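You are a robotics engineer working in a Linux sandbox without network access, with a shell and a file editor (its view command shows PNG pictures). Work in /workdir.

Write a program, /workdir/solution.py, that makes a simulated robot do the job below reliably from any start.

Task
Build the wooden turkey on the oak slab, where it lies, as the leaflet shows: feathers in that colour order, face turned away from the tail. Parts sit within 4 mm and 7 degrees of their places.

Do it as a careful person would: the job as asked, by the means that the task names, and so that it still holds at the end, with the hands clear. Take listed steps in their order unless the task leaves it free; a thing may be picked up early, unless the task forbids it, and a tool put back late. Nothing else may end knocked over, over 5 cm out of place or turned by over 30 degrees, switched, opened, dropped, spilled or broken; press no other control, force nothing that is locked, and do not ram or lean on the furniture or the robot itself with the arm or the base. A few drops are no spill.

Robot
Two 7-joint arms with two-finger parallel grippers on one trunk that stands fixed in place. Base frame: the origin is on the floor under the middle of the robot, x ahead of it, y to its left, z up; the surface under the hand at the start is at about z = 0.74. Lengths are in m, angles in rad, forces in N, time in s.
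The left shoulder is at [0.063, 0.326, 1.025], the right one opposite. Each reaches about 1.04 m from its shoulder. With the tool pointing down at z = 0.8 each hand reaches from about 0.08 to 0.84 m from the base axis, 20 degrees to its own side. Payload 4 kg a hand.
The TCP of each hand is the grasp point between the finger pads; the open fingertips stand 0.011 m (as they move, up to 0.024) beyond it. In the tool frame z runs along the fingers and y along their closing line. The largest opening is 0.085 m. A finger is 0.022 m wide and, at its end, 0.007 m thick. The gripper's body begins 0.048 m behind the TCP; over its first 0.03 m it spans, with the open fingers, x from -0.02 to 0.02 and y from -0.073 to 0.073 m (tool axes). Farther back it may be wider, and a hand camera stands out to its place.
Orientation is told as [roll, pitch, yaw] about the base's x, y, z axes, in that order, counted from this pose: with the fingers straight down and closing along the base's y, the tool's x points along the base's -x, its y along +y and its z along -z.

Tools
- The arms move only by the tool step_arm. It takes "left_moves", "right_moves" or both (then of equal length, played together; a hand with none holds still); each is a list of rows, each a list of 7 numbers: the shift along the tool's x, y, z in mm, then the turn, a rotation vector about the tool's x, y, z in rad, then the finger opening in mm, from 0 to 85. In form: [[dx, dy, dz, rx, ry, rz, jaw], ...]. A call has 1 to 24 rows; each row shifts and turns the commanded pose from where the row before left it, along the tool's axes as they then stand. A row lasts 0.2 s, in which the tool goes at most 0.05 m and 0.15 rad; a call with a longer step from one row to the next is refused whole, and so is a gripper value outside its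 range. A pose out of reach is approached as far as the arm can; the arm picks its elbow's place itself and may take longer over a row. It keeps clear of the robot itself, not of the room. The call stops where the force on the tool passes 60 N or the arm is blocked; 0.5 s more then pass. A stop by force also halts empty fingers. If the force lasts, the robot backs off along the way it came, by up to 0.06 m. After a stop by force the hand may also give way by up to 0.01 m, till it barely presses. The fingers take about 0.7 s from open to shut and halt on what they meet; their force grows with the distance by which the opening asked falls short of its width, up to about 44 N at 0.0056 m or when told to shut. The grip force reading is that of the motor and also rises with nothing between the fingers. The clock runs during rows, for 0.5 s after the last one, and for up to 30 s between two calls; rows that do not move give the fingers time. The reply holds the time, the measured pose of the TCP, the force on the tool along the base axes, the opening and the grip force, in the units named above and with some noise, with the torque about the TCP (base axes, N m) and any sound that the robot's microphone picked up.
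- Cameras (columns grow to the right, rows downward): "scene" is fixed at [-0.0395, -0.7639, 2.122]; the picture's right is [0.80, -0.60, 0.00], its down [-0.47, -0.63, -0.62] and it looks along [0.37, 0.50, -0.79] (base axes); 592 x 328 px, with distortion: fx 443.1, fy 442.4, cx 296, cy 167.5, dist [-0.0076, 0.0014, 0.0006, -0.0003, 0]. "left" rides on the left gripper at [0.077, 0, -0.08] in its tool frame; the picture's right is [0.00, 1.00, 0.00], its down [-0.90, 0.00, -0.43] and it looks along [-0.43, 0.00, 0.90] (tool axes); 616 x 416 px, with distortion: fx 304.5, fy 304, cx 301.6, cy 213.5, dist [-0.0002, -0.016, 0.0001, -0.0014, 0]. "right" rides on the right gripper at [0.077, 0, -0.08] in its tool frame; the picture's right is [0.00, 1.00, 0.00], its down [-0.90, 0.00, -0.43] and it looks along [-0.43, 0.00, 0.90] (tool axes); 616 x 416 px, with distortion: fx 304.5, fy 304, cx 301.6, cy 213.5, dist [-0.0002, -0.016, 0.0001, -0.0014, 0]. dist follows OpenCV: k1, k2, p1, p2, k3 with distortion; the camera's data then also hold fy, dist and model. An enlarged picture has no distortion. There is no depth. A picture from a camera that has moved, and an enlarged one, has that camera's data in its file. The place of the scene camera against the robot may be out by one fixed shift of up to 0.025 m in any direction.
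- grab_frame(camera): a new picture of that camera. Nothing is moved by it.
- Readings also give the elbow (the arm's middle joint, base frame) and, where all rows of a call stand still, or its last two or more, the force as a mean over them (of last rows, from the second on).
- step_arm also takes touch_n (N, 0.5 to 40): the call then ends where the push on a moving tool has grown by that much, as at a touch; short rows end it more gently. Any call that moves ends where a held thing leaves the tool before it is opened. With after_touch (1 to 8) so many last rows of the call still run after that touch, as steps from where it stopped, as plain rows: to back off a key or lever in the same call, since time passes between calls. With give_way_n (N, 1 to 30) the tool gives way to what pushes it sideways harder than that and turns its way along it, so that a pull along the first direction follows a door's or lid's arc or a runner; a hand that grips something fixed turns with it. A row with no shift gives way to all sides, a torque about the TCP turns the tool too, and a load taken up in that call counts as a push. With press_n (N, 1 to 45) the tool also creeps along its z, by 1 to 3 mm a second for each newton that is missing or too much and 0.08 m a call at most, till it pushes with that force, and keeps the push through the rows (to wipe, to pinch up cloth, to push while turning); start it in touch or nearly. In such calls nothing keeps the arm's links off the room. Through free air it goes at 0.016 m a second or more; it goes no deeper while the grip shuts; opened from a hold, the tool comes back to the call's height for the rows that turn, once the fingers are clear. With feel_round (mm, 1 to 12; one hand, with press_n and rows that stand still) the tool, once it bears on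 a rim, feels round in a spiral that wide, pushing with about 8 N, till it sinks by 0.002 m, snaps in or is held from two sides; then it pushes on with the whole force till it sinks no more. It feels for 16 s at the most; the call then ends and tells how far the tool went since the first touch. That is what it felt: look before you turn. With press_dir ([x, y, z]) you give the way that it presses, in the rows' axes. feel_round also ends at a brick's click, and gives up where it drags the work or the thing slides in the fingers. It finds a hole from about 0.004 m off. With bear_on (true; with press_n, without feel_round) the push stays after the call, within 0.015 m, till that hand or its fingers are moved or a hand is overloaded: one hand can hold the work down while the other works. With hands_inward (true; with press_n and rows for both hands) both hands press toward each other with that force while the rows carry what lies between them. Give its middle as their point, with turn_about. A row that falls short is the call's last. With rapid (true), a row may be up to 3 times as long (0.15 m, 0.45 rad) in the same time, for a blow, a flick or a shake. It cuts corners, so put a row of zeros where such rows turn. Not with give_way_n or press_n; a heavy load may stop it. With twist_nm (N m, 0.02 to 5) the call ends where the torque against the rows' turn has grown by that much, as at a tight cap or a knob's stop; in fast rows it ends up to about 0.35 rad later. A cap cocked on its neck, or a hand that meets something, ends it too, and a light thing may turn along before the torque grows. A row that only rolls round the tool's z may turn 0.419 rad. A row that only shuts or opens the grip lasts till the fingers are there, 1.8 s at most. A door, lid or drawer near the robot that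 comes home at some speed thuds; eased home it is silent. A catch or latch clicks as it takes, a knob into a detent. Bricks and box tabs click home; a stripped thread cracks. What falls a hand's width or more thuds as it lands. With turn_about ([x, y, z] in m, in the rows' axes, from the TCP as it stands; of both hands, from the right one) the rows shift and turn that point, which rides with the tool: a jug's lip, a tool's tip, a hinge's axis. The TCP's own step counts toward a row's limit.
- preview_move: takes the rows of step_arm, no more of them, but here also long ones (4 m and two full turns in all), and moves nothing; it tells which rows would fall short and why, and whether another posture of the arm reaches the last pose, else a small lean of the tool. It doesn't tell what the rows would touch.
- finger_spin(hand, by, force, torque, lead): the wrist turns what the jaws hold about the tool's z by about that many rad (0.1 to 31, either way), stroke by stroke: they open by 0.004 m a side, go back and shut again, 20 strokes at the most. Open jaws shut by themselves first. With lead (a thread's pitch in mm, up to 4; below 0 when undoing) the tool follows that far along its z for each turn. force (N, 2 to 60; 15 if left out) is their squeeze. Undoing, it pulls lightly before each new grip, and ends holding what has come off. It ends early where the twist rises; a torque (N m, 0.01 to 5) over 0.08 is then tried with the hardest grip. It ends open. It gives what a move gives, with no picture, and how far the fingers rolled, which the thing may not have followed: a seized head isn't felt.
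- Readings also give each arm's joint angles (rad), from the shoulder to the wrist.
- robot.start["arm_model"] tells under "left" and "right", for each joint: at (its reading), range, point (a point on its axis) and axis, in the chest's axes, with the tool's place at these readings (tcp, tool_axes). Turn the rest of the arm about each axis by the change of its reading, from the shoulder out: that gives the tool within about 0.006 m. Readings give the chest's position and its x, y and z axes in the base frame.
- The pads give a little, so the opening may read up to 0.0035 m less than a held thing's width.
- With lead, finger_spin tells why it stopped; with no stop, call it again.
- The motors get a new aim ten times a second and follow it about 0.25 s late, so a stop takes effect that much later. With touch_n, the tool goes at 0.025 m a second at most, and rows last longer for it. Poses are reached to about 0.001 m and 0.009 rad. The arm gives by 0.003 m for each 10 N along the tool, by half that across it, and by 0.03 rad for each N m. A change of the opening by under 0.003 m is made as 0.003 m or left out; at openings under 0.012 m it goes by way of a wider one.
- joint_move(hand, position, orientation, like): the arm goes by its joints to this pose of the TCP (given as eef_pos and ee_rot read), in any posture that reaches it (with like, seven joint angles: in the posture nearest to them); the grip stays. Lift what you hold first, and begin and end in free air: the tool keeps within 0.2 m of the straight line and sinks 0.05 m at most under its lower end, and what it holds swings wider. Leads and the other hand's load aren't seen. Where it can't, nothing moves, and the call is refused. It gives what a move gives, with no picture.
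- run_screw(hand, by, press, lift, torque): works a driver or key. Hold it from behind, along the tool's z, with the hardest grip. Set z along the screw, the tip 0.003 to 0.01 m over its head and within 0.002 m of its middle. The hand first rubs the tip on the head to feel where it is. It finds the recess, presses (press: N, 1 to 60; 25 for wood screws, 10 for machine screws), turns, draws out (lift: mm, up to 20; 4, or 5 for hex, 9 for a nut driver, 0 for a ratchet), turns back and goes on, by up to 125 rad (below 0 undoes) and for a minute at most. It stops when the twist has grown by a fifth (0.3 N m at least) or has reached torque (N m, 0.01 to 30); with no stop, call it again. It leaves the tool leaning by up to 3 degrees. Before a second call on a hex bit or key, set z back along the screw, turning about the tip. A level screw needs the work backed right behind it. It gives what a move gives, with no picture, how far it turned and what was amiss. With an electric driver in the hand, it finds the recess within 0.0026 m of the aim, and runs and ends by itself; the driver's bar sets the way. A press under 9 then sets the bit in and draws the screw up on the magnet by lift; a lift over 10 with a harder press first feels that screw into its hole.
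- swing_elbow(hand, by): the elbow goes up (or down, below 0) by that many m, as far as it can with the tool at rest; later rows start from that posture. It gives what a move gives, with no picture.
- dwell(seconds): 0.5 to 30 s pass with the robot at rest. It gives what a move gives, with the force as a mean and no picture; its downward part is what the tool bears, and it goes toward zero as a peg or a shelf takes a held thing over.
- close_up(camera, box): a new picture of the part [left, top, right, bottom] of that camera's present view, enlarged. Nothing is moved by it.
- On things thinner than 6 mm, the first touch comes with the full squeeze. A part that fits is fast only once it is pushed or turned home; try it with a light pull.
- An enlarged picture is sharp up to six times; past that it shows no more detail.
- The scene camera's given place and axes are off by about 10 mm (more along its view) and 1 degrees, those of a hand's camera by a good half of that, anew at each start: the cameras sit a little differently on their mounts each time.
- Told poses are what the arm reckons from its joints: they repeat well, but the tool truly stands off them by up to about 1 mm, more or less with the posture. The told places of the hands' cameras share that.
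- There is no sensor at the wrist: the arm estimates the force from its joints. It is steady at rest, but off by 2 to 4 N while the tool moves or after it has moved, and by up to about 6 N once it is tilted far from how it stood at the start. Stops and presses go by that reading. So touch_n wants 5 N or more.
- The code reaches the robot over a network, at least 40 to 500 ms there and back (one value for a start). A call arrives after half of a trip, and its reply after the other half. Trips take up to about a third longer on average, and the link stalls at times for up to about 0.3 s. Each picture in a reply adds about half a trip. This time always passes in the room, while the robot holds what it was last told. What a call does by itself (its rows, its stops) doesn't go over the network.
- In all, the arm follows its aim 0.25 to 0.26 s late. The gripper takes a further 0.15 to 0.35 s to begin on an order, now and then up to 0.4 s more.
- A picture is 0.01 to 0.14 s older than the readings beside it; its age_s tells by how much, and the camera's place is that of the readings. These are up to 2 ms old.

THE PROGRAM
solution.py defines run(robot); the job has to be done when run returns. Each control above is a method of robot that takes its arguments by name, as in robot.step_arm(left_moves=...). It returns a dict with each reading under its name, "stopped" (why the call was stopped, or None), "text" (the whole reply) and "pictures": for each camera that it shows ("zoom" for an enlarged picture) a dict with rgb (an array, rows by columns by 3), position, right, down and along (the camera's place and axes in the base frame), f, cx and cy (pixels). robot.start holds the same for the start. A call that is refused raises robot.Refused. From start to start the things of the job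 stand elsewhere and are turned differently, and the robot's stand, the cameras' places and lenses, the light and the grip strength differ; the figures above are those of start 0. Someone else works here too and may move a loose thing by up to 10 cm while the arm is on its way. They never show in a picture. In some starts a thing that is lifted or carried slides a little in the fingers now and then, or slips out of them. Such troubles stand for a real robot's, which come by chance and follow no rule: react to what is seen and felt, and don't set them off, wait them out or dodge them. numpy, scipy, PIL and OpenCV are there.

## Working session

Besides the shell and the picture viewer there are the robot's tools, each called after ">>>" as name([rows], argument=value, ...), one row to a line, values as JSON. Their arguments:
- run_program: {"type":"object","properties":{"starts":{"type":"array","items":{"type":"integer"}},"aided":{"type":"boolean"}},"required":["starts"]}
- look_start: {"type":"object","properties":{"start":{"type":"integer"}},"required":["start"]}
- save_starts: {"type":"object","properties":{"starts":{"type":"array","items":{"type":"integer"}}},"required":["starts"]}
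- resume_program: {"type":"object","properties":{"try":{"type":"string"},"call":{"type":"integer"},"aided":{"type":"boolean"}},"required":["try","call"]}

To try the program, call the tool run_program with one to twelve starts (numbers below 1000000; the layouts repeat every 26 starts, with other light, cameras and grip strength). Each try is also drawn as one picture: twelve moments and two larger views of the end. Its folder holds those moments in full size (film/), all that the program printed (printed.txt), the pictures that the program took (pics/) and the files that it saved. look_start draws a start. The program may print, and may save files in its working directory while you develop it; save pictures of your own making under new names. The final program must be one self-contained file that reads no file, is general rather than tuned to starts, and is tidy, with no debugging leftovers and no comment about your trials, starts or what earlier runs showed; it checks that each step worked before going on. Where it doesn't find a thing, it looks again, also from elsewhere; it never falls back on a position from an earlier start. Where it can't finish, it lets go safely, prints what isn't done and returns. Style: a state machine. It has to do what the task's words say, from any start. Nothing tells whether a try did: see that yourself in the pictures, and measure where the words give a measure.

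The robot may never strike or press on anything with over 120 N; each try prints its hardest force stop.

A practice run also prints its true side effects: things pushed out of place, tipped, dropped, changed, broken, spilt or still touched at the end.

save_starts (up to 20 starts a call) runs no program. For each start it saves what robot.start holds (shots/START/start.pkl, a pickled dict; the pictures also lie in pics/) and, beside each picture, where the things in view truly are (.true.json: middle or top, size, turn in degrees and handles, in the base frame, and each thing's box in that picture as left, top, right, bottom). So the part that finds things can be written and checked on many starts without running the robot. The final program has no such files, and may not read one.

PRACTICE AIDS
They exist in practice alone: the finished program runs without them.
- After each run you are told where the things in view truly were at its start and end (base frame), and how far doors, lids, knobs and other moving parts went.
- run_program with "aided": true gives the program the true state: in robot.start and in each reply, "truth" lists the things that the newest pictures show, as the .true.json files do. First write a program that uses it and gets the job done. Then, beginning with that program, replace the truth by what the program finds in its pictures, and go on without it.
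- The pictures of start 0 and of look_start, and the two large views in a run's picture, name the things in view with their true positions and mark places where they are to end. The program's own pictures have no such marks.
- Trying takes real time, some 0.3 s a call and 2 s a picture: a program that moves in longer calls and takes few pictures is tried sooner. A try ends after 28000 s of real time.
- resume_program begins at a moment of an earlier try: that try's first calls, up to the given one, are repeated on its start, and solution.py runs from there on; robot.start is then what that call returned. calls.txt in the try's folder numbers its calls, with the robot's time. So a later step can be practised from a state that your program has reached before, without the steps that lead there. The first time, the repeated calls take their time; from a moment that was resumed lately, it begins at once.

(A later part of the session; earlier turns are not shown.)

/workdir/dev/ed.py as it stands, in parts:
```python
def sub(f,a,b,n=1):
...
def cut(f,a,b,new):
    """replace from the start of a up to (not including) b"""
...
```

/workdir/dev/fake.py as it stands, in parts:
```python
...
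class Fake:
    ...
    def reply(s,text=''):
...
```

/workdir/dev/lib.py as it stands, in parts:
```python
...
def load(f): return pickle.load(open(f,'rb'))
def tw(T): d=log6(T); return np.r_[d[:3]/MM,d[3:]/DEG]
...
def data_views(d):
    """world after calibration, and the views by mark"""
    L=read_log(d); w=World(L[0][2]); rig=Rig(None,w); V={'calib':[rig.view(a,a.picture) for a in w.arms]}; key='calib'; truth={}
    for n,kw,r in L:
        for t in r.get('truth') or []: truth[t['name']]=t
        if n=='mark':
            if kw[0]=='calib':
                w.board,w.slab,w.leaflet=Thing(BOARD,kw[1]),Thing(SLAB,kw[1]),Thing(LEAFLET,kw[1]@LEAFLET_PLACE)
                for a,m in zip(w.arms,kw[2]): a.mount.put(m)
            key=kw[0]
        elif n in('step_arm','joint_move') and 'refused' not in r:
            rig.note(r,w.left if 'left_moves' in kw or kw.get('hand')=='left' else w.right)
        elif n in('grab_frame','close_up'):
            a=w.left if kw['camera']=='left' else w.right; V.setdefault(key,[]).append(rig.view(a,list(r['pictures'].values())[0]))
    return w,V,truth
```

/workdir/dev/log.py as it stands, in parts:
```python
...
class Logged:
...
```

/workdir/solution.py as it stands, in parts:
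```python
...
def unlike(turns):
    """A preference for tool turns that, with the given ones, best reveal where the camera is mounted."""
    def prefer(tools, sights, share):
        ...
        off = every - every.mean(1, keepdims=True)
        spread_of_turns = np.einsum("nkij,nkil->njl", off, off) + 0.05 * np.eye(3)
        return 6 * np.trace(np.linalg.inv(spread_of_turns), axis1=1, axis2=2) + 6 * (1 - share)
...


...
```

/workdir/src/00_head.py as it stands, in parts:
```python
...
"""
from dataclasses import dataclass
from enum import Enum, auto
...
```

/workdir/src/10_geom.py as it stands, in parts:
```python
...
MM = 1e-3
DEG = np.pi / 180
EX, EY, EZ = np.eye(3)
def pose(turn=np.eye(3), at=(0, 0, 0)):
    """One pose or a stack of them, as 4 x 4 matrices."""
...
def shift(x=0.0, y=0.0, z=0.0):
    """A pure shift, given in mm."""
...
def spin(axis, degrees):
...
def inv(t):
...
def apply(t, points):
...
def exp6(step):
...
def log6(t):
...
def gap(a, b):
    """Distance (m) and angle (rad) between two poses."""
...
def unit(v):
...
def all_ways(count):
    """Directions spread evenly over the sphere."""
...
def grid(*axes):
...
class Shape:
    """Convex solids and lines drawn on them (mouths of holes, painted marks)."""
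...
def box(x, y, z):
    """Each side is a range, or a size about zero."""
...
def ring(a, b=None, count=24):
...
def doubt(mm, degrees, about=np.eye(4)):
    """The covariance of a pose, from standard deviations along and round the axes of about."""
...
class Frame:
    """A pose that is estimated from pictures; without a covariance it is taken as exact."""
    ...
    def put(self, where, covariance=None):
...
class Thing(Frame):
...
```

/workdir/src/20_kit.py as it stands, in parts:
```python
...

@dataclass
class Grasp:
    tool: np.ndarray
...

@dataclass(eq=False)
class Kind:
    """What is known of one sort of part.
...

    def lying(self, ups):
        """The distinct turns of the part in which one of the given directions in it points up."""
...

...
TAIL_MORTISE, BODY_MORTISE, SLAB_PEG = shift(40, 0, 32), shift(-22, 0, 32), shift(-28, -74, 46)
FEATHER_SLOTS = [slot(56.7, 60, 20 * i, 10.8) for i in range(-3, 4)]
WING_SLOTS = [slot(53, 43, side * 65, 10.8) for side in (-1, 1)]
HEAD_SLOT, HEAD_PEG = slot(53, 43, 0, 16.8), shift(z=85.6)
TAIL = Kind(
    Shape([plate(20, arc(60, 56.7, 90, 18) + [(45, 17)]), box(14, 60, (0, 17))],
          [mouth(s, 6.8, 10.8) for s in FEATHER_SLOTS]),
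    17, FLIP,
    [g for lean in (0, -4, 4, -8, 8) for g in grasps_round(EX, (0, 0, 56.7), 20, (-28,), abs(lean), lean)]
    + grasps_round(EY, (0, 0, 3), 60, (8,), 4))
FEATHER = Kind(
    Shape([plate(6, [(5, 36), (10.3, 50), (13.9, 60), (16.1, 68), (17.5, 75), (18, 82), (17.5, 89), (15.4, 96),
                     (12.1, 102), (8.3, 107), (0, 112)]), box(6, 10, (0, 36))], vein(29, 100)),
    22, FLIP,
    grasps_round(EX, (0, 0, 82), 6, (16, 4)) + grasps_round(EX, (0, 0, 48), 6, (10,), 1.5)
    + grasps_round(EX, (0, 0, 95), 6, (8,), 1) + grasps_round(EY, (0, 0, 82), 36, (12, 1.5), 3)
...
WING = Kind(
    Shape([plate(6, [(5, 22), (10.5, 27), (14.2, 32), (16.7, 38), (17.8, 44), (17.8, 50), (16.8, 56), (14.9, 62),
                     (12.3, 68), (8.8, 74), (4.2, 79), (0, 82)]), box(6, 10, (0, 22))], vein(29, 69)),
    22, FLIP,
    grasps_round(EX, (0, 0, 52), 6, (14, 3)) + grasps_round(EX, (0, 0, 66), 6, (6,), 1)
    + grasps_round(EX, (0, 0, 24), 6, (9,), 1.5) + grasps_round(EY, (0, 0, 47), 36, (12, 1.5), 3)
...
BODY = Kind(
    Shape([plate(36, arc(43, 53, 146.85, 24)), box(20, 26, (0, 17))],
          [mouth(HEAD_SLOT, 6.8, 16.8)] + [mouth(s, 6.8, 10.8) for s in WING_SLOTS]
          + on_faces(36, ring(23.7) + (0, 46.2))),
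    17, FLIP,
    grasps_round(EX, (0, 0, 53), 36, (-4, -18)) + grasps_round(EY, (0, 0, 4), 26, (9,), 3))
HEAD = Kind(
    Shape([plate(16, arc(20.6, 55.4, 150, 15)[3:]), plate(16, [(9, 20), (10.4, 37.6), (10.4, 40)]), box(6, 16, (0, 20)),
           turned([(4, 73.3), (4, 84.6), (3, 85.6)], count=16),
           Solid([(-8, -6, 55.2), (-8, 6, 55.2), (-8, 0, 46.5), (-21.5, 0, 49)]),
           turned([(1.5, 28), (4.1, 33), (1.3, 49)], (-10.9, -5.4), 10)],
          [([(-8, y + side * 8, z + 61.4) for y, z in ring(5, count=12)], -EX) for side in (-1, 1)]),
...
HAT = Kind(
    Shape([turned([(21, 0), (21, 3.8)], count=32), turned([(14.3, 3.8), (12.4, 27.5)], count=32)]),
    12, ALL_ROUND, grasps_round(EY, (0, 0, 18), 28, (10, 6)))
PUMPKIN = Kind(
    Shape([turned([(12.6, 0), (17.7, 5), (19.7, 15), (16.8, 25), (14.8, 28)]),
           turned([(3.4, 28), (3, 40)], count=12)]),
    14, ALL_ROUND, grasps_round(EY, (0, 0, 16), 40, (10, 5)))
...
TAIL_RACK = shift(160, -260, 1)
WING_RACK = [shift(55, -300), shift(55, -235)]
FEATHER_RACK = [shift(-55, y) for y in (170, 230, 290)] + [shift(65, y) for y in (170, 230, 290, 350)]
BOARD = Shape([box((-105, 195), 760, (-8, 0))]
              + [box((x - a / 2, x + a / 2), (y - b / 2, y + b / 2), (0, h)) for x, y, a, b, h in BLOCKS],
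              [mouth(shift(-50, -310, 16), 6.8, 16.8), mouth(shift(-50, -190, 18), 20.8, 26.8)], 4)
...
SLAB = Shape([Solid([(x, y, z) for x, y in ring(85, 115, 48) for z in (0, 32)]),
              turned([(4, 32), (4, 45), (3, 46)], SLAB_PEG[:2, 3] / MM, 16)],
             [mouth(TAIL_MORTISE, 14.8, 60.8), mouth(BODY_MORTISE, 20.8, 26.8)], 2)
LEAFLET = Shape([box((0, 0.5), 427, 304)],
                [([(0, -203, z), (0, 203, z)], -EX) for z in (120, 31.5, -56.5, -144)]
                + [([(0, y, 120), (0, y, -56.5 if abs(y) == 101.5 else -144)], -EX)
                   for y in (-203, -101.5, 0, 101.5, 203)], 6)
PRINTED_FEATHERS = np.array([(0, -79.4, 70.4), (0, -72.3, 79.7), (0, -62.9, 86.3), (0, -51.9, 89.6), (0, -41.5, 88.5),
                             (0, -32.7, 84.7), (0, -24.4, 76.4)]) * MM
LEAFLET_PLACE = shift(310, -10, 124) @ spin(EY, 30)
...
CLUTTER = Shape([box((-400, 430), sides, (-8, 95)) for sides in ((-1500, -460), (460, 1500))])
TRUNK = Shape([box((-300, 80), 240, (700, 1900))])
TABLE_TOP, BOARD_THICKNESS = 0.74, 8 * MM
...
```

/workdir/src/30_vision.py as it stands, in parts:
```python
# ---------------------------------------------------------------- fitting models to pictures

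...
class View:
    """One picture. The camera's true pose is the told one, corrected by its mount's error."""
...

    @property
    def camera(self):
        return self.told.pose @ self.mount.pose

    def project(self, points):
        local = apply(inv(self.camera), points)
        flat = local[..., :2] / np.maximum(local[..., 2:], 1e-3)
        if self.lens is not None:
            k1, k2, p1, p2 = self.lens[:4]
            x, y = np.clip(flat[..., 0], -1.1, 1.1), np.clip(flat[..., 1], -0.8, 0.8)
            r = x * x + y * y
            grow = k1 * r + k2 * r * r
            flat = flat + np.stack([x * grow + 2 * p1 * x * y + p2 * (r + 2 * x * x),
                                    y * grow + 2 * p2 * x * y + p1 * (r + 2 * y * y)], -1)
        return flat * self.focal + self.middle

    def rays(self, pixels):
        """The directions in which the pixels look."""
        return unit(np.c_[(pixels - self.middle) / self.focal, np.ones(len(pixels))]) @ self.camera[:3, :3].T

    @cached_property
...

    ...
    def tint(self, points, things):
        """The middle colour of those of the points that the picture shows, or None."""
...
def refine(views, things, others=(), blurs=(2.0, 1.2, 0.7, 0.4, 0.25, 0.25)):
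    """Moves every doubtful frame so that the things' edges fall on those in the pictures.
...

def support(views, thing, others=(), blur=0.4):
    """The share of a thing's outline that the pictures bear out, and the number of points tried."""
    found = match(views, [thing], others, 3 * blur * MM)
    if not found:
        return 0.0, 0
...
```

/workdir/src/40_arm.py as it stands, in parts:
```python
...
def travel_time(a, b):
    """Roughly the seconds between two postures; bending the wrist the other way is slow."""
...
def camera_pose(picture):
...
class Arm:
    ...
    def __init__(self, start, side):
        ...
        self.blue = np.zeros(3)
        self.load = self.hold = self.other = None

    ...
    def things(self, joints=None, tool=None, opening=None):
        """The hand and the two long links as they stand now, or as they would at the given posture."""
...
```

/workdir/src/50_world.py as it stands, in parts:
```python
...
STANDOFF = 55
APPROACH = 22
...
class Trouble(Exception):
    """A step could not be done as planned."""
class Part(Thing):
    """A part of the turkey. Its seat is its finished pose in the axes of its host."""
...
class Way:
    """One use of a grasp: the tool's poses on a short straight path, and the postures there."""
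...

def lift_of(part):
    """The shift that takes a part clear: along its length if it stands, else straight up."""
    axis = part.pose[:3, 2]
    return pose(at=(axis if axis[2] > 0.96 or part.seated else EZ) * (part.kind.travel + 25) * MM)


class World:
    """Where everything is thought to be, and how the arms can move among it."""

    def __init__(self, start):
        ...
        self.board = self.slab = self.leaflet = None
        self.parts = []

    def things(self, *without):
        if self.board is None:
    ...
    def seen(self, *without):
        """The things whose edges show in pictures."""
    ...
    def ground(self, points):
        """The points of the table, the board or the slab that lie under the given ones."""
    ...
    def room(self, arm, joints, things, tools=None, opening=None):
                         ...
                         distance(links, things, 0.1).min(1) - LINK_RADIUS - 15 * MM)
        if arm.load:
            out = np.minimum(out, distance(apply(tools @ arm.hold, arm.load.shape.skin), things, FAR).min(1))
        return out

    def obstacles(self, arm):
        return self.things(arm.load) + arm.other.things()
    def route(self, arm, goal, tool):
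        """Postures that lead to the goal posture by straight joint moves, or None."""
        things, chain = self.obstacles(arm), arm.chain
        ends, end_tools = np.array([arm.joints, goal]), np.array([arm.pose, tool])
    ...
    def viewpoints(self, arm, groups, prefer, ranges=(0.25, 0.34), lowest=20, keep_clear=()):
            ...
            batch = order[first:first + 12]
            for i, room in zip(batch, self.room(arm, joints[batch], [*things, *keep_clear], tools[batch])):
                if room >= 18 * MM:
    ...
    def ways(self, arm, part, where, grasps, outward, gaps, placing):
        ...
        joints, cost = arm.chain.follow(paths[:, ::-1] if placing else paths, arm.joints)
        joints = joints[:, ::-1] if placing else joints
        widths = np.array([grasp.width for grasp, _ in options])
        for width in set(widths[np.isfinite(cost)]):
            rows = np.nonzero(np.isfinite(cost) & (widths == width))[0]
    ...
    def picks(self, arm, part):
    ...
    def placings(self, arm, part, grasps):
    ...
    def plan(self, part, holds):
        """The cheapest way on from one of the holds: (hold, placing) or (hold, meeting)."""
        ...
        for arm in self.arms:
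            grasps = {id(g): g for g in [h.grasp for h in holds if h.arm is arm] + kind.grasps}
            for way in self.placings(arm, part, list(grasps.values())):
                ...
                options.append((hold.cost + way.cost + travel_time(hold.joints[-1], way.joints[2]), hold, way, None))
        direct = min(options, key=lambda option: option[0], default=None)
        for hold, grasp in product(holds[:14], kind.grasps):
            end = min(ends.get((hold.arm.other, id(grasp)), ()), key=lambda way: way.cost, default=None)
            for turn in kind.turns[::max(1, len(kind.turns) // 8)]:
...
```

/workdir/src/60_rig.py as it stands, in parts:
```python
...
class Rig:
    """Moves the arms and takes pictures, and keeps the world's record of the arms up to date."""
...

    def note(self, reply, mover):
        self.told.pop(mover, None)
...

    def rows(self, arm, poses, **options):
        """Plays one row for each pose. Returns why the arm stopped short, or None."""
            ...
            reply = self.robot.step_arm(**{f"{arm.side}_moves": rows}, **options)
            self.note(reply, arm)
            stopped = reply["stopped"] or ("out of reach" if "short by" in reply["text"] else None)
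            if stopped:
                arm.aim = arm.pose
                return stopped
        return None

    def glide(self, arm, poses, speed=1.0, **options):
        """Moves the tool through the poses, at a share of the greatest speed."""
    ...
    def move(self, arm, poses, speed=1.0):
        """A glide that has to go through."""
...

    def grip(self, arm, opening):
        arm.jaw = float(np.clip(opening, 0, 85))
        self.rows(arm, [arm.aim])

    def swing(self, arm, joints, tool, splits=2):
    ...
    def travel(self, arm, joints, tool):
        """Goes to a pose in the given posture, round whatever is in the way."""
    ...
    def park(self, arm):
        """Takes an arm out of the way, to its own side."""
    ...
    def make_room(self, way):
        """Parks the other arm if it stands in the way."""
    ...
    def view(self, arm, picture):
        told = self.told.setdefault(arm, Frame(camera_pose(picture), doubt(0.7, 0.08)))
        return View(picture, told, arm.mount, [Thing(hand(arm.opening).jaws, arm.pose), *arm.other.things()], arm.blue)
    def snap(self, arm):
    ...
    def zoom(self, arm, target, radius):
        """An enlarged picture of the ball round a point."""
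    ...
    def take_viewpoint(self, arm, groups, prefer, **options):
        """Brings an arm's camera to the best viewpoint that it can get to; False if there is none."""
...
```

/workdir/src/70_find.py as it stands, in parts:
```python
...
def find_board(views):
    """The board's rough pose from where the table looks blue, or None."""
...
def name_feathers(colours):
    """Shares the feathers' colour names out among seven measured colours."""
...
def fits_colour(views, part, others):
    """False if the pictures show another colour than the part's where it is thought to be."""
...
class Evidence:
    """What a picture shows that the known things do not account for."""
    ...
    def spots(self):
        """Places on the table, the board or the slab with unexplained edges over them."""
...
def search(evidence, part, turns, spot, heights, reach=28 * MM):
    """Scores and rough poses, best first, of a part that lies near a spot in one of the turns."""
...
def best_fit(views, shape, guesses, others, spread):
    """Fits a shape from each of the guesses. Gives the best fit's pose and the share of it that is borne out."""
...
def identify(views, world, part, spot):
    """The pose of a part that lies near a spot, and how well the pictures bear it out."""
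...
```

View /workdir/v/a.png

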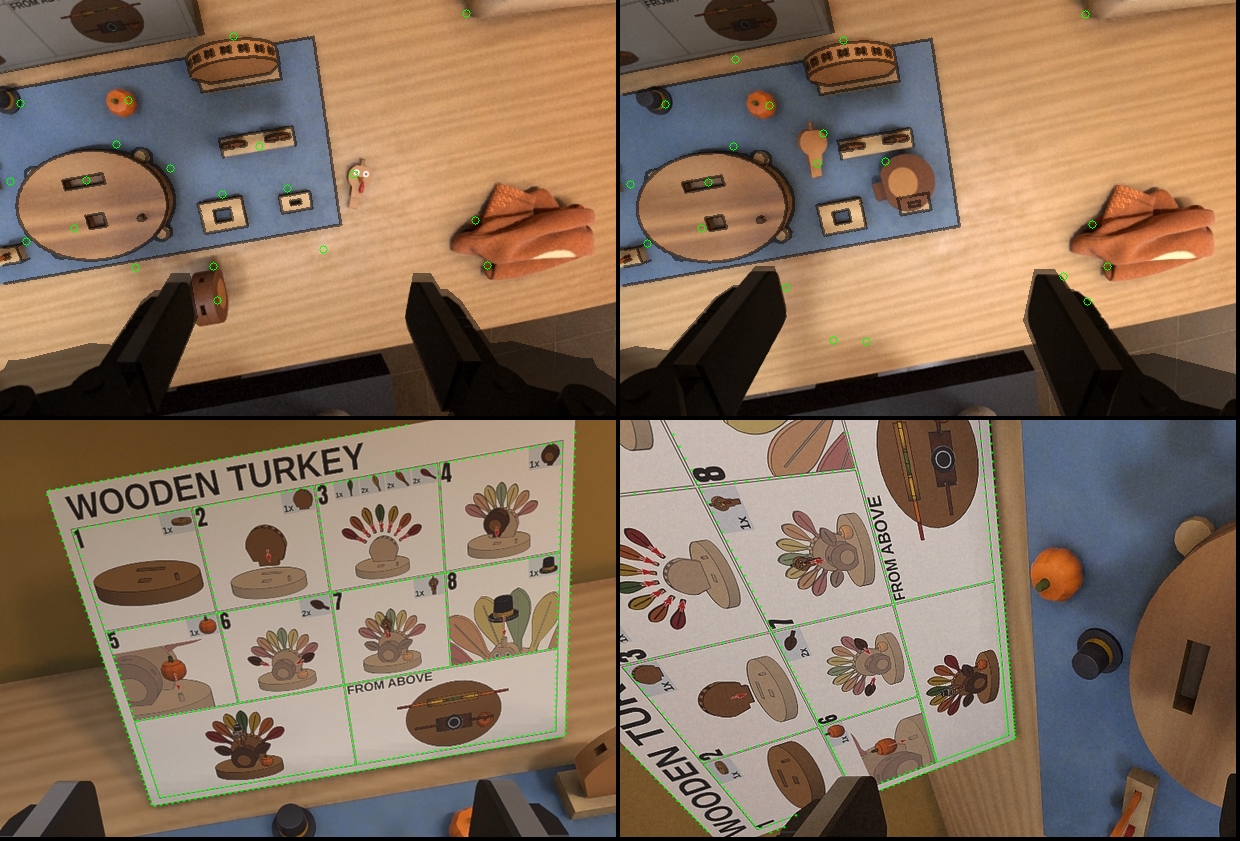

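```bash
cd /workdir && PYTHONPATH=dev python3 - <<'E'
from ed import *
sub('00_head.py','from dataclasses import','from collections import Counter\nfrom dataclasses import')
sub('20_kit.py','@dataclass\nclass Grasp','@dataclass(eq=False)\nclass Grasp')
sub('20_kit.py','''    def lying(self, ups):''','''    def alike(self, where, to):
        """Of the poses that leave a part just as it is at where, the one that is turned most like to."""
        turn = (inv(where) @ to)[:3, :3]
        step = 360 / len(self.turns) if len(self.turns) < 3 else 0.01
        angle = np.arctan2(turn[1, 0] - turn[0, 1], turn[0, 0] + turn[1, 1]) / DEG
        return where @ spin(EZ, step * np.round(angle / step))

    def lying(self, ups):''')
sub('30_vision.py','''def support(views''','''def support(views''')
cut('50_world.py','    @property\n    def goal(self)','@dataclass\nclass Way','''    @property
    def goal(self):
        return self.host.pose @ self.seat

    def misfit(self):
        """How far the part's middle is from its finished place, and by what angle it is turned from it."""
        middle = pose(at=self.shape.centre)
        return gap(self.kind.alike(self.pose, self.goal) @ middle, self.goal @ middle)


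def parts_in_order(slab, colours):
    """The parts in the order of the leaflet's steps."""
    tail, body = Part("tail", TAIL, "tail", slab, TAIL_MORTISE), Part("body", BODY, "body", slab, BODY_MORTISE)
    head = Part("head", HEAD, "head", body, HEAD_SLOT)
    return [tail, *(Part(f"{c} feather", FEATHER, c, tail, s) for c, s in zip(colours, FEATHER_SLOTS)), body,
            Part("pumpkin", PUMPKIN, "pumpkin", slab, SLAB_PEG),
            *(Part("wing", WING, "wing", body, s) for s in WING_SLOTS), head, Part("hat", HAT, "hat", head, HEAD_PEG)]


''')
cut('50_world.py','def lift_of','class World','''def lift_of(part):
    """The shift that takes a part clear: along its length if it stands or is in its place, else straight up."""
    axis = part.pose[:3, 2]
    stands = axis[2] > 0.96 or (part.host is not None and part.misfit()[0] < 25 * MM)
    return pose(at=(axis if stands else EZ) * (part.kind.travel + 25) * MM)


''')
sub('50_world.py','(part.host is not None and part.misfit()[0] < 25 * MM)','part.misfit()[0] < 25 * MM')
sub('50_world.py','        self.parts = []\n','        self.parts = []\n        self.mishaps = Counter()\n')
sub('50_world.py','''    def obstacles(self, arm):''','''    def unsure(self):
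        """The space in which parts that have not been found may be standing."""
        found = self.board is None or (self.parts and all(part.known for part in self.parts))
        return [] if found else [Thing(LOW_SPACE, self.board.pose)]

    def obstacles(self, arm):''')
sub('20_kit.py','TRUNK = Shape','LOW_SPACE = Shape([box(1200, 2000, (-8, 120))])\nTRUNK = Shape')
sub('50_world.py','things, chain = self.obstacles(arm), arm.chain','things, chain = self.obstacles(arm) + self.unsure(), arm.chain')
sub('50_world.py','[*things, *keep_clear], tools[batch])):','[*things, *keep_clear, *self.unsure()],\n                                                tools[batch])):')
sub('50_world.py','''        joints = joints[:, ::-1] if placing else joints
''','''        joints = joints[:, ::-1] if placing else joints
        cost = cost + [grasp.cost + 8 * self.mishaps[part, grasp] for grasp, _ in options]
''')
cut('50_world.py','            grasps = {id(g)','        direct = min','''            grasps = dict.fromkeys([hold.grasp for hold in holds if hold.arm is arm] + kind.grasps)
            for way in self.placings(arm, part, list(grasps)):
                way.cost -= travel_time(arm.joints, way.joints[2])
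                ends.setdefault((arm, way.grasp), []).append(way)
        for hold in holds:
            for way in ends.get((hold.arm, hold.grasp), ()):
                options.append((hold.cost + way.cost + travel_time(hold.joints[-1], way.joints[2]), hold, way, None))
''')
sub('50_world.py','(hold.arm.other, id(grasp))','(hold.arm.other, grasp)')
sub('60_rig.py','doubt(0.7, 0.08)','doubt(1, 0.1)')
sub('60_rig.py','''    def grip(self, arm, opening):
        arm.jaw = float(np.clip(opening, 0, 85))
        self.rows(arm, [arm.aim])
''','''    def steer(self, arm, tool, speed=1.0):
        """Moves to a pose, aiming past it by as much as the joints now lag."""
        lag = log6(inv(arm.pose) @ arm.aim)
        lag /= max(1, np.linalg.norm(lag[:3]) / (3 * MM), np.linalg.norm(lag[3:]) / (1.5 * DEG))
        stopped = self.glide(arm, [tool @ exp6(lag)], speed)
        if stopped:
            raise Trouble(f"the {arm.side} arm stopped: {stopped}")

    def grip(self, arm, opening):
        opening = float(np.clip(opening, 0, 85))
        if opening != arm.jaw:
            arm.jaw = opening
            self.rows(arm, [arm.aim])
''')
sub('60_rig.py','''            if arm.load:
                arm.load.pose = arm.pose @ arm.hold
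''','''            if arm.load:
                arm.load.pose = arm.pose @ arm.hold
''')
sub('60_rig.py','''            self.note(reply, arm)
            stopped = reply["stopped"] or ("out of reach" if "short by" in reply["text"] else None)
            if stopped:
                arm.aim = arm.pose
                return stopped
''','''            stopped = reply["stopped"] or ("out of reach" if "short by" in reply["text"] else None)
            self.note(reply, arm, stopped)
            if stopped:
                return stopped
''')
cut('60_rig.py','    def note(self','    def rows(','''    def note(self, reply, mover, stopped):
        self.told.pop(mover, None)
        for arm in self.world.arms:
            arm.read(reply)
        if stopped:
            mover.aim = mover.pose
        for arm in self.world.arms:
            if arm.load:
                part = arm.load
                part.pose = arm.pose @ arm.hold
                if arm.opening < min(0.5 * arm.grasp.width, 4):
                    arm.load, part.known = None, False
                    raise Trouble(f"the {part.name} slipped out of the {arm.side} hand")

''')
sub('60_rig.py','''        self.note(reply, arm)
        arm.aim = arm.pose if reply["stopped"] else tool
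''','''        arm.aim = tool
        self.note(reply, arm, reply["stopped"])
''')
sub('40_arm.py','self.load = self.hold = self.other = None','self.load = self.hold = self.grasp = self.other = None')
E
sed -i "s/rig.note(r,w.left if 'left_moves' in kw or kw.get('hand')=='left' else w.right)/rig.note(r,w.left if 'left_moves' in kw or kw.get('hand')=='left' else w.right,None)/" dev/lib.py
cat > src/80_machine.py <<'E'
# ---------------------------------------------------------------- the job

MOST_TROUBLES = 12
OVERVIEWS = [(50, -250), (50, 250), (150, 0), (-130, -300), (-130, 0), (-130, 300), (220, -300), (220, 300),
             (0, -480), (0, 480)]


class State(Enum):
    SURVEY = auto()
    READ = auto()
    SORT = auto()
    CHOOSE = auto()
    LOCATE = auto()
    PICK = auto()
    DECIDE = auto()
    HAND_OVER = auto()
    CARRY = auto()
    AIM = auto()
    INSERT = auto()
    RELEASE = auto()
    INSPECT = auto()
    RECOVER = auto()
    GIVE_UP = auto()
    DONE = auto()


def unlike(turns):
    """A preference for tool turns that, with the given ones, best reveal where the camera is mounted."""
    def prefer(tools, sights, share):
        every = np.concatenate([np.broadcast_to(turns, (len(tools),) + turns.shape), tools[:, None, :3, :3]], 1)
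        off = every - every.mean(1, keepdims=True)
        spread_of_turns = np.einsum("nkij,nkil->njl", off, off) + 0.05 * np.eye(3)
        return 6 * np.trace(np.linalg.inv(spread_of_turns), axis1=1, axis2=2) + 6 * (1 - share)
    return prefer


def across(eyes, target):
    """A preference for lines of sight that cross those from the given eyes."""
    earlier = [unit(target - eye) for eye in eyes]
    known = sum((np.eye(3) - np.outer(way, way) for way in earlier), 0.02 * np.eye(3))

    def prefer(tools, sights, share):
        total = known + share[:, None, None] * (np.eye(3) - sights[:, :, None] * sights[:, None, :])
        blur = np.sqrt(np.trace(np.linalg.inv(total), axis1=1, axis2=2))
        return (7 * blur if earlier else 0) + 12 * (1 - share)
    return prefer


def along(way):
    """A preference for lines of sight near one direction."""
    return lambda tools, sights, share: 18 * (1 - sights @ unit(way)) + 10 * (1 - share)


def patch(frame, x, y, z):
    """Nine points that span x by y mm at a height in a frame."""
    return apply(frame, grid((-x / 2, 0, x / 2), (-y / 2, 0, y / 2), [z]) * MM)


def hold_doubt(arm, mm, degrees):
    """How a held part may have slid: mostly in the plane of the pads and round the closing line."""
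    rocks = 1.5 + arm.grasp.cost
    return doubt((mm, 1.5, mm), (min(rocks, degrees), degrees, min(rocks, degrees)), inv(arm.hold))


class Builder:
    """The state machine. Each state is a method that returns the next state."""

    def __init__(self, robot):
        self.robot, self.world = robot, World(robot.start)
        self.rig = Rig(robot, self.world)
        self.part = self.way = None
        self.troubles, self.misses = Counter(), 0

    def run(self):
        state = State.SURVEY
        while state is not State.DONE:
            try:
                state = getattr(self, state.name.lower())()
            except (Trouble, self.robot.Refused) as trouble:
                print(f"{state.name.lower()}: {trouble}")
                self.troubles[self.part] += 1
                if state is State.GIVE_UP:
                    return
                state = State.RECOVER if self.troubles[self.part] < MOST_TROUBLES else State.GIVE_UP

    @property
    def holder(self):
        return next((arm for arm in self.world.arms if arm.load), None)

    def nearer(self, point):
        """The arms that hold nothing, the nearer to a point first."""
        arms = [arm for arm in self.world.arms if not arm.load]
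        return sorted(arms, key=lambda arm: np.linalg.norm(arm.chain.shoulder - point))

    def look_at(self, points, prefer, **options):
        """Brings a free hand's camera to where it sees the points, and returns that arm."""
        arms = self.nearer(points.mean(0))
        for arm in arms:
            if self.rig.take_viewpoint(arm, [points], prefer, **options):
                return arm
        self.rig.park(arms[0].other)
        if not self.rig.take_viewpoint(arms[0], [points], prefer, **options):
            raise Trouble("no place to look from")
        return arms[0]

    def survey(self):
        """Finds the board and, from several views of it, how the hands' cameras sit."""
        world, rig = self.world, self.rig
        views = [rig.view(arm, arm.picture) for arm in world.arms]
        scene = self.robot.start["pictures"]["scene"]
        robot_itself = world.left.things() + world.right.things()
        where = find_board([*views, View(scene, Frame(camera_pose(scene)), Frame(np.eye(4)), robot_itself)])
        world.board, world.slab = Thing(BOARD, where), Thing(SLAB, where)
        world.leaflet = Thing(LEAFLET, where @ LEAFLET_PLACE)
        for arm in world.right, world.left:
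            turns = [arm.pose[:3, :3]]
            for _ in range(3):
                rig.take_viewpoint(arm, [patch(where, 130, 170, 33)], unlike(np.array(turns)), lowest=40)
                turns.append(arm.pose[:3, :3])
                views.append(rig.snap(arm))
            if arm is world.right:
                rig.park(arm)
        both = Thing(BOARD_AND_SLAB, where, doubt((15, 15, 2), (0.05, 0.05, 2)))
        refine(views, [both], blurs=(14, 10, 7, 5, 3.5, 2.5, 1.7, 1.2, 0.8, 0.5))
        if support(views, both, blur=0.8)[0] < 0.45:
            raise Trouble("the board is not where it seemed to be")
        world.board.put(both.pose)
        world.slab.put(both.pose)
        top = apply(both.pose, grid(np.arange(-95, 190, 15), np.arange(-370, 370, 15), [0.2]) * MM)
        for arm in world.arms:
            arm.mount.put(arm.mount.pose)
            tints = [view.tint(top, world.seen()) for view in views if view.mount is arm.mount]
            arm.blue = arm.blue + np.median([tint for tint in tints if tint is not None], axis=0)
        return State.READ

    def read(self):
        """Reads the order of the feathers' colours off the leaflet."""
        world, leaflet = self.world, self.world.leaflet
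        face = leaflet.pose @ spin(EY, -90)
        arm = self.look_at(patch(face, 200, 300, 15), along(-face[:3, 2]), ranges=(0.42, 0.5))
        view = self.rig.snap(arm)
        leaflet.put(world.board.pose @ LEAFLET_PLACE, doubt((20, 25, 5), (1, 2, 3), spin(EY, -30)))
        refine([view], [leaflet], blurs=(18, 13, 9, 6, 4, 2.5, 1.5, 1))
        if support([view], leaflet, blur=1)[0] < 0.5:
            raise Trouble("the leaflet is not clearly seen")
        view = self.rig.zoom(arm, apply(leaflet.pose, PRINTED_FEATHERS[3]), 90 * MM)
        dots = grid([0], range(-2, 3), range(-2, 3)) * MM
        tints = [view.tint(apply(leaflet.pose, place + dots), ()) for place in PRINTED_FEATHERS]
        if any(tint is None for tint in tints):
            raise Trouble("the leaflet's feathers are hidden")
        world.parts = parts_in_order(world.slab, name_feathers(tints))
        return State.SORT

    def sort(self):
        """Takes the racks' contents for granted until each is picked, and tells the feathers by colour."""
        world, board = self.world, self.world.board.pose
        racked = [Thing(FEATHER.shape, board @ place) for place in FEATHER_RACK]
        arm = self.look_at(patch(board @ shift(5, 260), 120, 180, 80), along(board[:3, :3] @ (1, 0, -1.2)),
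                           ranges=(0.3, 0.38), lowest=46)
        view = self.rig.snap(arm)
        tints = [view.tint(apply(feather.pose, FEATHER.shape.core), racked[:i] + racked[i + 1:])
                 for i, feather in enumerate(racked)]
        if any(tint is None for tint in tints):
            raise Trouble("a feather is hidden")
        places = [*zip(name_feathers(tints), FEATHER_RACK), ("tail", TAIL_RACK), *(("wing", r) for r in WING_RACK)]
        for colour, place in places:
            part = next(part for part in world.parts if part.colour == colour and not part.known)
            part.put(board @ place)
            part.known = True
        return State.CHOOSE

    def choose(self):
        if not all(part.known for part in self.world.parts):
            return State.LOCATE
        self.part = next((part for part in self.world.parts if not part.seated), None)
        return State.PICK if self.part else State.INSPECT

    def locate(self):
        """Searches the table for the parts whose places are not known, first where they were last."""
        world = self.world
        missing = [part for part in world.parts if not part.known]
        places = [world.ground(part.centre[None])[0] for part in missing if part.pose[:3, 3].any()]
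        places += [apply(world.board.pose, np.array([x, y, 0]) * MM) for x, y in OVERVIEWS]
        tried = []
        for place in places:
            arm = self.look_at(patch(pose(at=place), 160, 200, 45), along(-EZ), ranges=(0.34, 0.44), lowest=46)
            evidence = Evidence(self.rig.snap(arm), world)
            leads = []
            for part, spot in product([part for part in missing if not part.known], evidence.spots()):
                scores, poses = search([evidence], part, part.kind.resting, spot, (0, 14))
                leads.append((scores[0], part, apply(poses[0], part.shape.centre)))
            for score, part, centre in sorted(leads, key=lambda lead: -lead[0])[:3 * len(missing) + 2]:
                taken = [other.centre for other in missing if other.known] + [at for p, at in tried if p is part]
                if score > LEAST_LEAD and not part.known and all(np.linalg.norm(centre - at) > 30 * MM for at in taken):
                    tried.append((part, centre))
                    self.examine(part, centre)
            if all(part.known for part in missing):
                return State.CHOOSE
        raise Trouble("not found: " + ", ".join(part.name for part in missing if not part.known))

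    def examine(self, part, centre):
        """Looks closely at a place, from two or three sides, and notes the part if it is there."""
        world, views = self.world, []
        points = centre + 12 * MM * all_ways(20) + 6 * MM * EZ
        for _ in range(3):
            arm = self.look_at(points, across([view.camera[:3, 3] for view in views], centre), lowest=33)
            views.append(self.rig.zoom(arm, centre, part.shape.radius + 35 * MM))
            if len(views) > 1:
                where, share = identify(views, world, part, world.ground(centre[None])[0])
                found = Part(part.name, part.kind, part.colour, part.host, np.eye(4))
                found.put(where)
                if share < 0.5 or not fits_colour(views, found, world.seen()):
                    return
                if share > (0.76 if len(views) == 2 else 0.62):
                    part.put(where)
                    part.known = True
                    return

    def pick(self):
        """Takes the next part, after a last look at it from just behind the grasp."""
        world, rig, part = self.world, self.rig, self.part
        holds = sorted([way for arm in world.arms for way in world.picks(arm, part)], key=lambda way: way.cost)
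        way = self.way = world.plan(part, holds)[0]
        arm, planned = way.arm, part.pose
        rig.make_room(way)
        rig.grip(arm, way.opening)
        rig.travel(arm, way.joints[0], way.path[0])
        view = rig.zoom(arm, part.centre, part.shape.radius + 12 * MM)
        view.told.put(view.told.guess)
        part.put(planned, doubt(2, 1.5, pose(at=part.shape.centre)))
        refine([view], [part], world.seen(), (3, 2, 1.3, 0.8, 0.5))
        if support([view], part, world.seen(), 0.6)[0] < 0.5 or not fits_colour([view], part, world.seen(part)):
            part.known = False
            raise Trouble(f"the {part.name} is not where it was")
        self.take(way, part.pose @ inv(planned) @ way.path[1])
        stopped = rig.glide(arm, [lift_of(part) @ arm.aim], 0.25)
        if stopped:
            raise Trouble(f"the {part.name} does not come free: {stopped}")
        return State.DECIDE

    def take(self, way, tool):
        """Goes in to a grasp and shuts the hand on the part."""
        rig, arm, part = self.rig, way.arm, self.part
        rig.move(arm, [tool @ shift(z=-40)], 0.5)
        if rig.glide(arm, [tool @ shift(z=-6)], 0.12, touch_n=12):
            self.world.mishaps[part, way.grasp] += 1
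            raise Trouble(f"the fingers met something on the way to the {part.name}")
        rig.steer(arm, tool, 0.1)
        rig.grip(arm, 0)
        if not max(way.grasp.width - 6, 2.5) < arm.opening < way.grasp.width + 4:
            self.world.mishaps[part, way.grasp] += 1
            raise Trouble(f"the fingers shut to {arm.opening:.1f} mm on the {part.name}")
        arm.load, arm.grasp, arm.hold = part, way.grasp, inv(arm.pose) @ part.pose

    def see_hold(self, arm, views, blurs=(4, 2.7, 1.8, 1.2, 0.8, 0.5)):
        """Fits the held part to the pictures; the first is taken as true to the arm that is to move."""
        part, others = arm.load, self.world.seen()
        views[0].told.put(views[0].told.guess)
        part.put(part.pose, hold_doubt(arm, 3, 6))
        refine(views, [part], others, blurs)
        where, share = part.pose, support(views, part, others, 0.6)[0]
        if share < 0.65:
            guesses = [arm.pose @ spin(axis, angle) @ arm.hold
                       for axis, angle in [(EY, a) for a in range(-45, 46, 9)] + [(EX, -20), (EX, 20)]]
            where, share = best_fit(views, part.shape, [where, *guesses], self.world.seen(part), hold_doubt(arm, 6, 10))
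        part.pose = where if share > 0.45 else arm.pose @ arm.hold
        arm.hold = inv(arm.pose) @ part.pose
        return share > 0.45

    def decide(self):
        """Sees how the part sits in the hand, and chooses between seating it and handing it over."""
        arm, part = self.holder, self.part
        self.see_hold(arm, [self.rig.zoom(arm, part.centre, part.shape.radius + 12 * MM)])
        grasp = Grasp(inv(arm.hold), arm.grasp.width, arm.grasp.cost)
        self.way = self.world.plan(part, [Way(arm, grasp, arm.pose[None], arm.joints[None], 0, 0)])[1]
        return State.HAND_OVER if isinstance(self.way, Meeting) else State.CARRY

    def hand_over(self):
        rig, part, give, take = self.rig, self.part, self.way.give, self.way.take
        giver, taker = give.arm, take.arm
        rig.make_room(give)
        rig.travel(giver, give.joints[0], give.path[0])
        rig.grip(taker, take.opening)
        rig.travel(taker, take.joints[0], take.path[0])
        views = [rig.zoom(arm, part.centre, part.shape.radius + 12 * MM) for arm in (taker, giver)]
        if not self.see_hold(giver, views):
            raise Trouble(f"the {part.name} is not clearly seen in the hand")
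        tool = part.pose @ take.grasp.tool
        if gap(tool, take.path[1])[0] > 7 * MM or gap(tool, take.path[1])[1] > 7 * DEG:
            return State.DECIDE
        self.take(take, tool)
        giver.load = None
        rig.grip(giver, give.opening)
        rig.move(giver, [giver.aim @ shift(z=-STANDOFF)], 0.3)
        return State.DECIDE

    def carry(self):
        """Brings the part over its place, and the other hand's camera to where it sees the joint."""
        rig, way, part = self.rig, self.way, self.part
        arm = way.arm
        rig.make_room(way)
        rig.travel(arm, way.joints[2], way.path[2])
        self.misses = 0
        entry = part.goal @ shift(z=part.kind.travel)
        skin = part.shape.skin
        groups = [apply(entry, np.c_[ring(5, 7, 12), np.ones(13)] * MM), apply(part.pose, skin[skin[:, 2] < 12 * MM]),
                  apply(part.pose, skin)]
        swept = [thing for joints, tool in zip(way.joints, way.path) for thing in arm.things(joints, tool, way.opening)]
        if not rig.take_viewpoint(arm.other, groups, across([arm.camera[:3, 3]], entry[:3, 3]), keep_clear=swept):
            raise Trouble(f"no place from which to watch the {part.name}")
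        return State.AIM

    def see_joint(self, arm, blurs):
        """Fits the part and its host to both hands' pictures; gives the shares that these bear out."""
        part, host, others = self.part, self.part.host, self.world.seen()
        middle = (part.centre + 2 * apply(part.goal, part.kind.travel * MM * EZ)) / 3
        views = [self.rig.zoom(a, middle, 70 * MM) for a in (arm, arm.other)]
        views[0].told.put(views[0].told.guess)
        views[1].told.put(views[1].told.guess, doubt(2, 0.15))
        host.put(host.pose, doubt(2, 0.1 if host is self.world.slab else 1))
        part.put(part.pose, hold_doubt(arm, 3, 5) if arm.load else doubt(2, 3))
        refine(views, [part, host], others, blurs)
        part.pose = part.kind.alike(part.pose, part.goal)
        if arm.load:
            arm.hold = inv(arm.pose) @ part.pose
        self.views = views
        return [support(views, thing, others, 0.5)[0] for thing in (part, host)]

    def tool_for(self, height, aside=(0, 0)):
        """The holder's pose that has the part's tip so many mm before its hole."""
        return self.part.goal @ shift(*aside, self.part.kind.travel + height) @ inv(self.holder.hold)

    def tip_error(self):
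        """The part's tip in mm from the mouth of its hole, in the hole's axes."""
        return (inv(self.part.goal) @ self.part.pose)[:3, 3] / MM - self.part.kind.travel * EZ

    def aim(self):
        """Lines the part up with its hole, in steps, looking anew at each."""
        rig, arm, part = self.rig, self.holder, self.part
        for height in (9, 4, 4, 4):
            far = self.tip_error()[2] > 12
            shares = self.see_joint(arm, (4, 2.7, 1.8, 1.2, 0.8, 0.5, 0.3) if far else (1.5, 1, 0.6, 0.4, 0.25, 0.25))
            if shares[0] < 0.5 and self.see_hold(arm, self.views):
                shares = self.see_joint(arm, (2, 1.3, 0.8, 0.5, 0.3))
            if min(shares) < 0.45:
                raise Trouble(f"the {part.name} and its place are not clearly seen")
            off, tilt = gap(self.tool_for(self.tip_error()[2]), arm.pose)
            if off > 12 * MM or tilt > 8 * DEG:
                rig.move(arm, [pose(at=part.goal[:3, 2] * max(APPROACH - self.tip_error()[2], 0) * MM) @ arm.aim])
                return State.DECIDE
            if self.tip_error()[2] < 6 and np.hypot(*self.tip_error()[:2]) < 1.5 and tilt < 1.5 * DEG:
                break
            rig.steer(arm, self.tool_for(max(height, self.tip_error()[2] - 4)), 0.3)
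            rig.steer(arm, self.tool_for(height), 0.15)
        return State.INSERT

    def push(self, arm, mm, speed, **options):
        """Moves the held part along the line of its hole."""
        return self.rig.glide(arm, [pose(at=-self.part.goal[:3, 2] * mm * MM) @ arm.aim], speed, **options)

    def insert(self):
        """Tries the hole with a short push; if the tip goes in, pushes the part home and looks."""
        rig, arm, part = self.rig, self.holder, self.part
        aside = TRIAL_OFFSETS[self.misses]
        for height in (2.6, 1.8, 1.3, 1.0, 0.8):
            rig.steer(arm, self.tool_for(height, aside), 0.05)
            if height < 2 and np.hypot(*(self.tip_error()[:2] - aside)) < 0.3:
                break
        free, axis = arm.force, part.goal[:3, 2]
        self.push(arm, self.tip_error()[2] + 4.5, 0.03)
        if (arm.force - free) @ axis < 6 or self.tip_error()[2] < -3:
            self.push(arm, self.tip_error()[2] + part.kind.travel - 2, 0.06, touch_n=12)
            for _ in range(3):
                self.push(arm, np.clip(self.tip_error()[2] + part.kind.travel + 1.2, 1, 4), 0.03)
                self.see_joint(arm, (2, 1.3, 0.8, 0.5, 0.3))
                if self.tip_error()[2] + part.kind.travel < 1.0 and part.misfit()[1] < 5 * DEG:
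                    return State.RELEASE
                if (arm.force - free) @ axis > 22:
                    break
        self.misses += 1
        self.push(arm, self.tip_error()[2] - 5, 0.1)
        if self.misses == len(TRIAL_OFFSETS):
            raise Trouble(f"the {part.name} does not go in")
        return State.AIM

    def release(self):
        """Lets go, backs off and checks that the part stays in its place."""
        rig, arm, part = self.rig, self.holder, self.part
        arm.load = None
        rig.grip(arm, self.way.opening)
        rig.move(arm, [arm.aim @ shift(z=-STANDOFF)], 0.25)
        part.known = self.see_joint(arm, (2.5, 1.7, 1.1, 0.7, 0.4, 0.3))[0] > 0.45
        off, tilt = part.misfit()
        part.seated = part.known and off < 3 * MM and tilt < 5 * DEG
        if not part.seated:
            raise Trouble(f"the {part.name} is not in its place")
        return State.CHOOSE

    def inspect(self):
        return State.DONE

    def recover(self):
        return State.DONE

    def give_up(self):
        return State.DONE


def run(robot):
    Builder(robot).run()
E
PYTHONPATH=dev python3 - <<'E'
from ed import *
sub('80_machine.py','MOST_TROUBLES = 12\n','''MOST_TROUBLES = 12
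LEAST_LEAD = 1.9
TRIAL_OFFSETS = np.array([(0, 0), (0, 0), (0.9, 0), (-0.9, 0), (0, 0.9), (0, -0.9)])
''')
sub('20_kit.py','LEAFLET = Shape','BOARD_AND_SLAB = Shape(BOARD.solids + SLAB.solids, BOARD.marks + SLAB.marks, 4)\nLEAFLET = Shape')
E
cat > dev/trace.py <<'E'


# ---- dev only: tracing
import traceback as _tb
STOP_AT=globals().get('STOP_AT'); VERB=globals().get('VERB',1)
_out=open('trace.txt','w')
def say(*a): print(*a,file=_out,flush=True)
def _state(b):
    w=b.world
    return dict(board=w.board and w.board.pose,slab=w.slab and w.slab.pose,leaflet=w.leaflet and w.leaflet.pose,parts=[(p.name,p.colour,p.pose,p.known,p.seated) for p in w.parts],
      part=w.parts.index(b.part) if b.part else None,arms=[(a.mount.pose,a.blue,a.load and w.parts.index(a.load),a.hold,a.grasp and (a.grasp.tool,a.grasp.width,a.grasp.cost),a.jaw,a.aim) for a in w.arms])
def _wrap(cls,name,before=None,after=None):
    f=getattr(cls,name)
    def g(s,*a,**k):
        if before: before(s,*a,**k)
        r=f(s,*a,**k)
        if after: after(s,r,*a,**k)
        return r
    setattr(cls,name,g)
def _gd(g): return f'w{g.width} c{g.cost:.1f} at{g.tool[:3,3]/MM} z{g.tool[:3,2]}'
def run(robot):
    R=Logged(robot); b=Builder(R); w=b.world; t0=_time.time(); seen=Counter()
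    if globals().get('RESTORE'): RESTORE(b)
    def mark(*a): R.put(('mark',a,_state(b)))
    for st in State:
        if st is State.DONE: continue
        def before(s,st=st):
            say(f'[{R.n}|{R.t:.0f}s] {st.name} {s.part and s.part.name}'); mark(st.name); seen[st.name]+=1
            if STOP_AT and STOP_AT(s,st): raise KeyboardInterrupt
        _wrap(Builder,st.name.lower(),before)
    _wrap(Builder,'examine',lambda s,p,c:mark('examine',p.name,c),lambda s,r,p,c:say('   examine',p.name,c/MM,p.known,p.pose[2,:3]))
    _id=identify
    def ident(*a): r=_id(*a); say('     identify',round(r[1],2)); return r
    globals()['identify']=ident
    _wrap(Builder,'take',lambda s,way,tool:say('   take',way.arm.side,_gd(way.grasp),'dir',tool[:3,2],'corr',tw(inv(way.path[1])@tool),'open',way.opening),lambda s,r,way,tool:say('     opening',round(way.arm.opening,1),'F',way.arm.force,'err',tw(inv(tool)@way.arm.pose)))
    def bh(s,arm,*a,**k): s._h=arm.hold; mark('see_hold',arm.side)
    _wrap(Builder,'see_hold',bh,lambda s,r,arm,views,*a,**k:say('   hold',r,round(support(views,arm.load,w.seen(),0.6)[0],2),'moved(tool axes)',tw(arm.hold@inv(s._h))))
    def aj(s,r,arm,blurs): say(f'   joint[{R.n}]',np.array(r),'tip',s.tip_error(),'rot',tw(inv(s.part.goal)@s.part.pose)[3:],'part',tw(inv(s.part.kind.alike(s.part.guess,s.part.pose))@s.part.pose),'host',tw(inv(s.part.host.guess)@s.part.host.pose)[:3]); mark('joint',arm.side,[v.told.pose for v in s.views])
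    _wrap(Builder,'see_joint',None,aj)
    def ap(s,r,arm,mm,*a,**k): say(f'   push {mm:.1f}',r,'tip',s.tip_error(),'F',(arm.force-s._f)@s.part.goal[:3,:3])
    def bp(s,arm,mm,*a,**k):
        if s.tip_error()[2]>0: s._f=arm.force; say('   before push: tip',s.tip_error())
    _wrap(Builder,'push',bp,ap)
    _wrap(Builder,'carry',None,lambda s,r:say('   place',s.way.arm.side,'dir',s.way.path[1][:3,2],'watch',unit(s.part.pose[:3,3]-s.way.arm.other.camera[:3,3])))
    _wrap(Rig,'park',lambda s,a:say('   park',a.side))
    _T=Trouble.__init__
    def ti(s,*a): _T(s,*a); say('  TROUBLE',*a)
    Trouble.__init__=ti
    try: b.run()
    except KeyboardInterrupt: pass
    except Exception: say(_tb.format_exc()); print(_tb.format_exc()[-400:])
    mark('end')
    print('seated',sum(p.seated for p in w.parts),'sim',round(R.t),'calls',R.n,'wall',round(_time.time()-t0),'cpu',round(_time.process_time()))
E
cat > dev/stop1.py <<'E'

STOP_AT=lambda s,st: st is State.PICK
E
./build.sh log stop1 trace
```

```text
1978 solution.py
```

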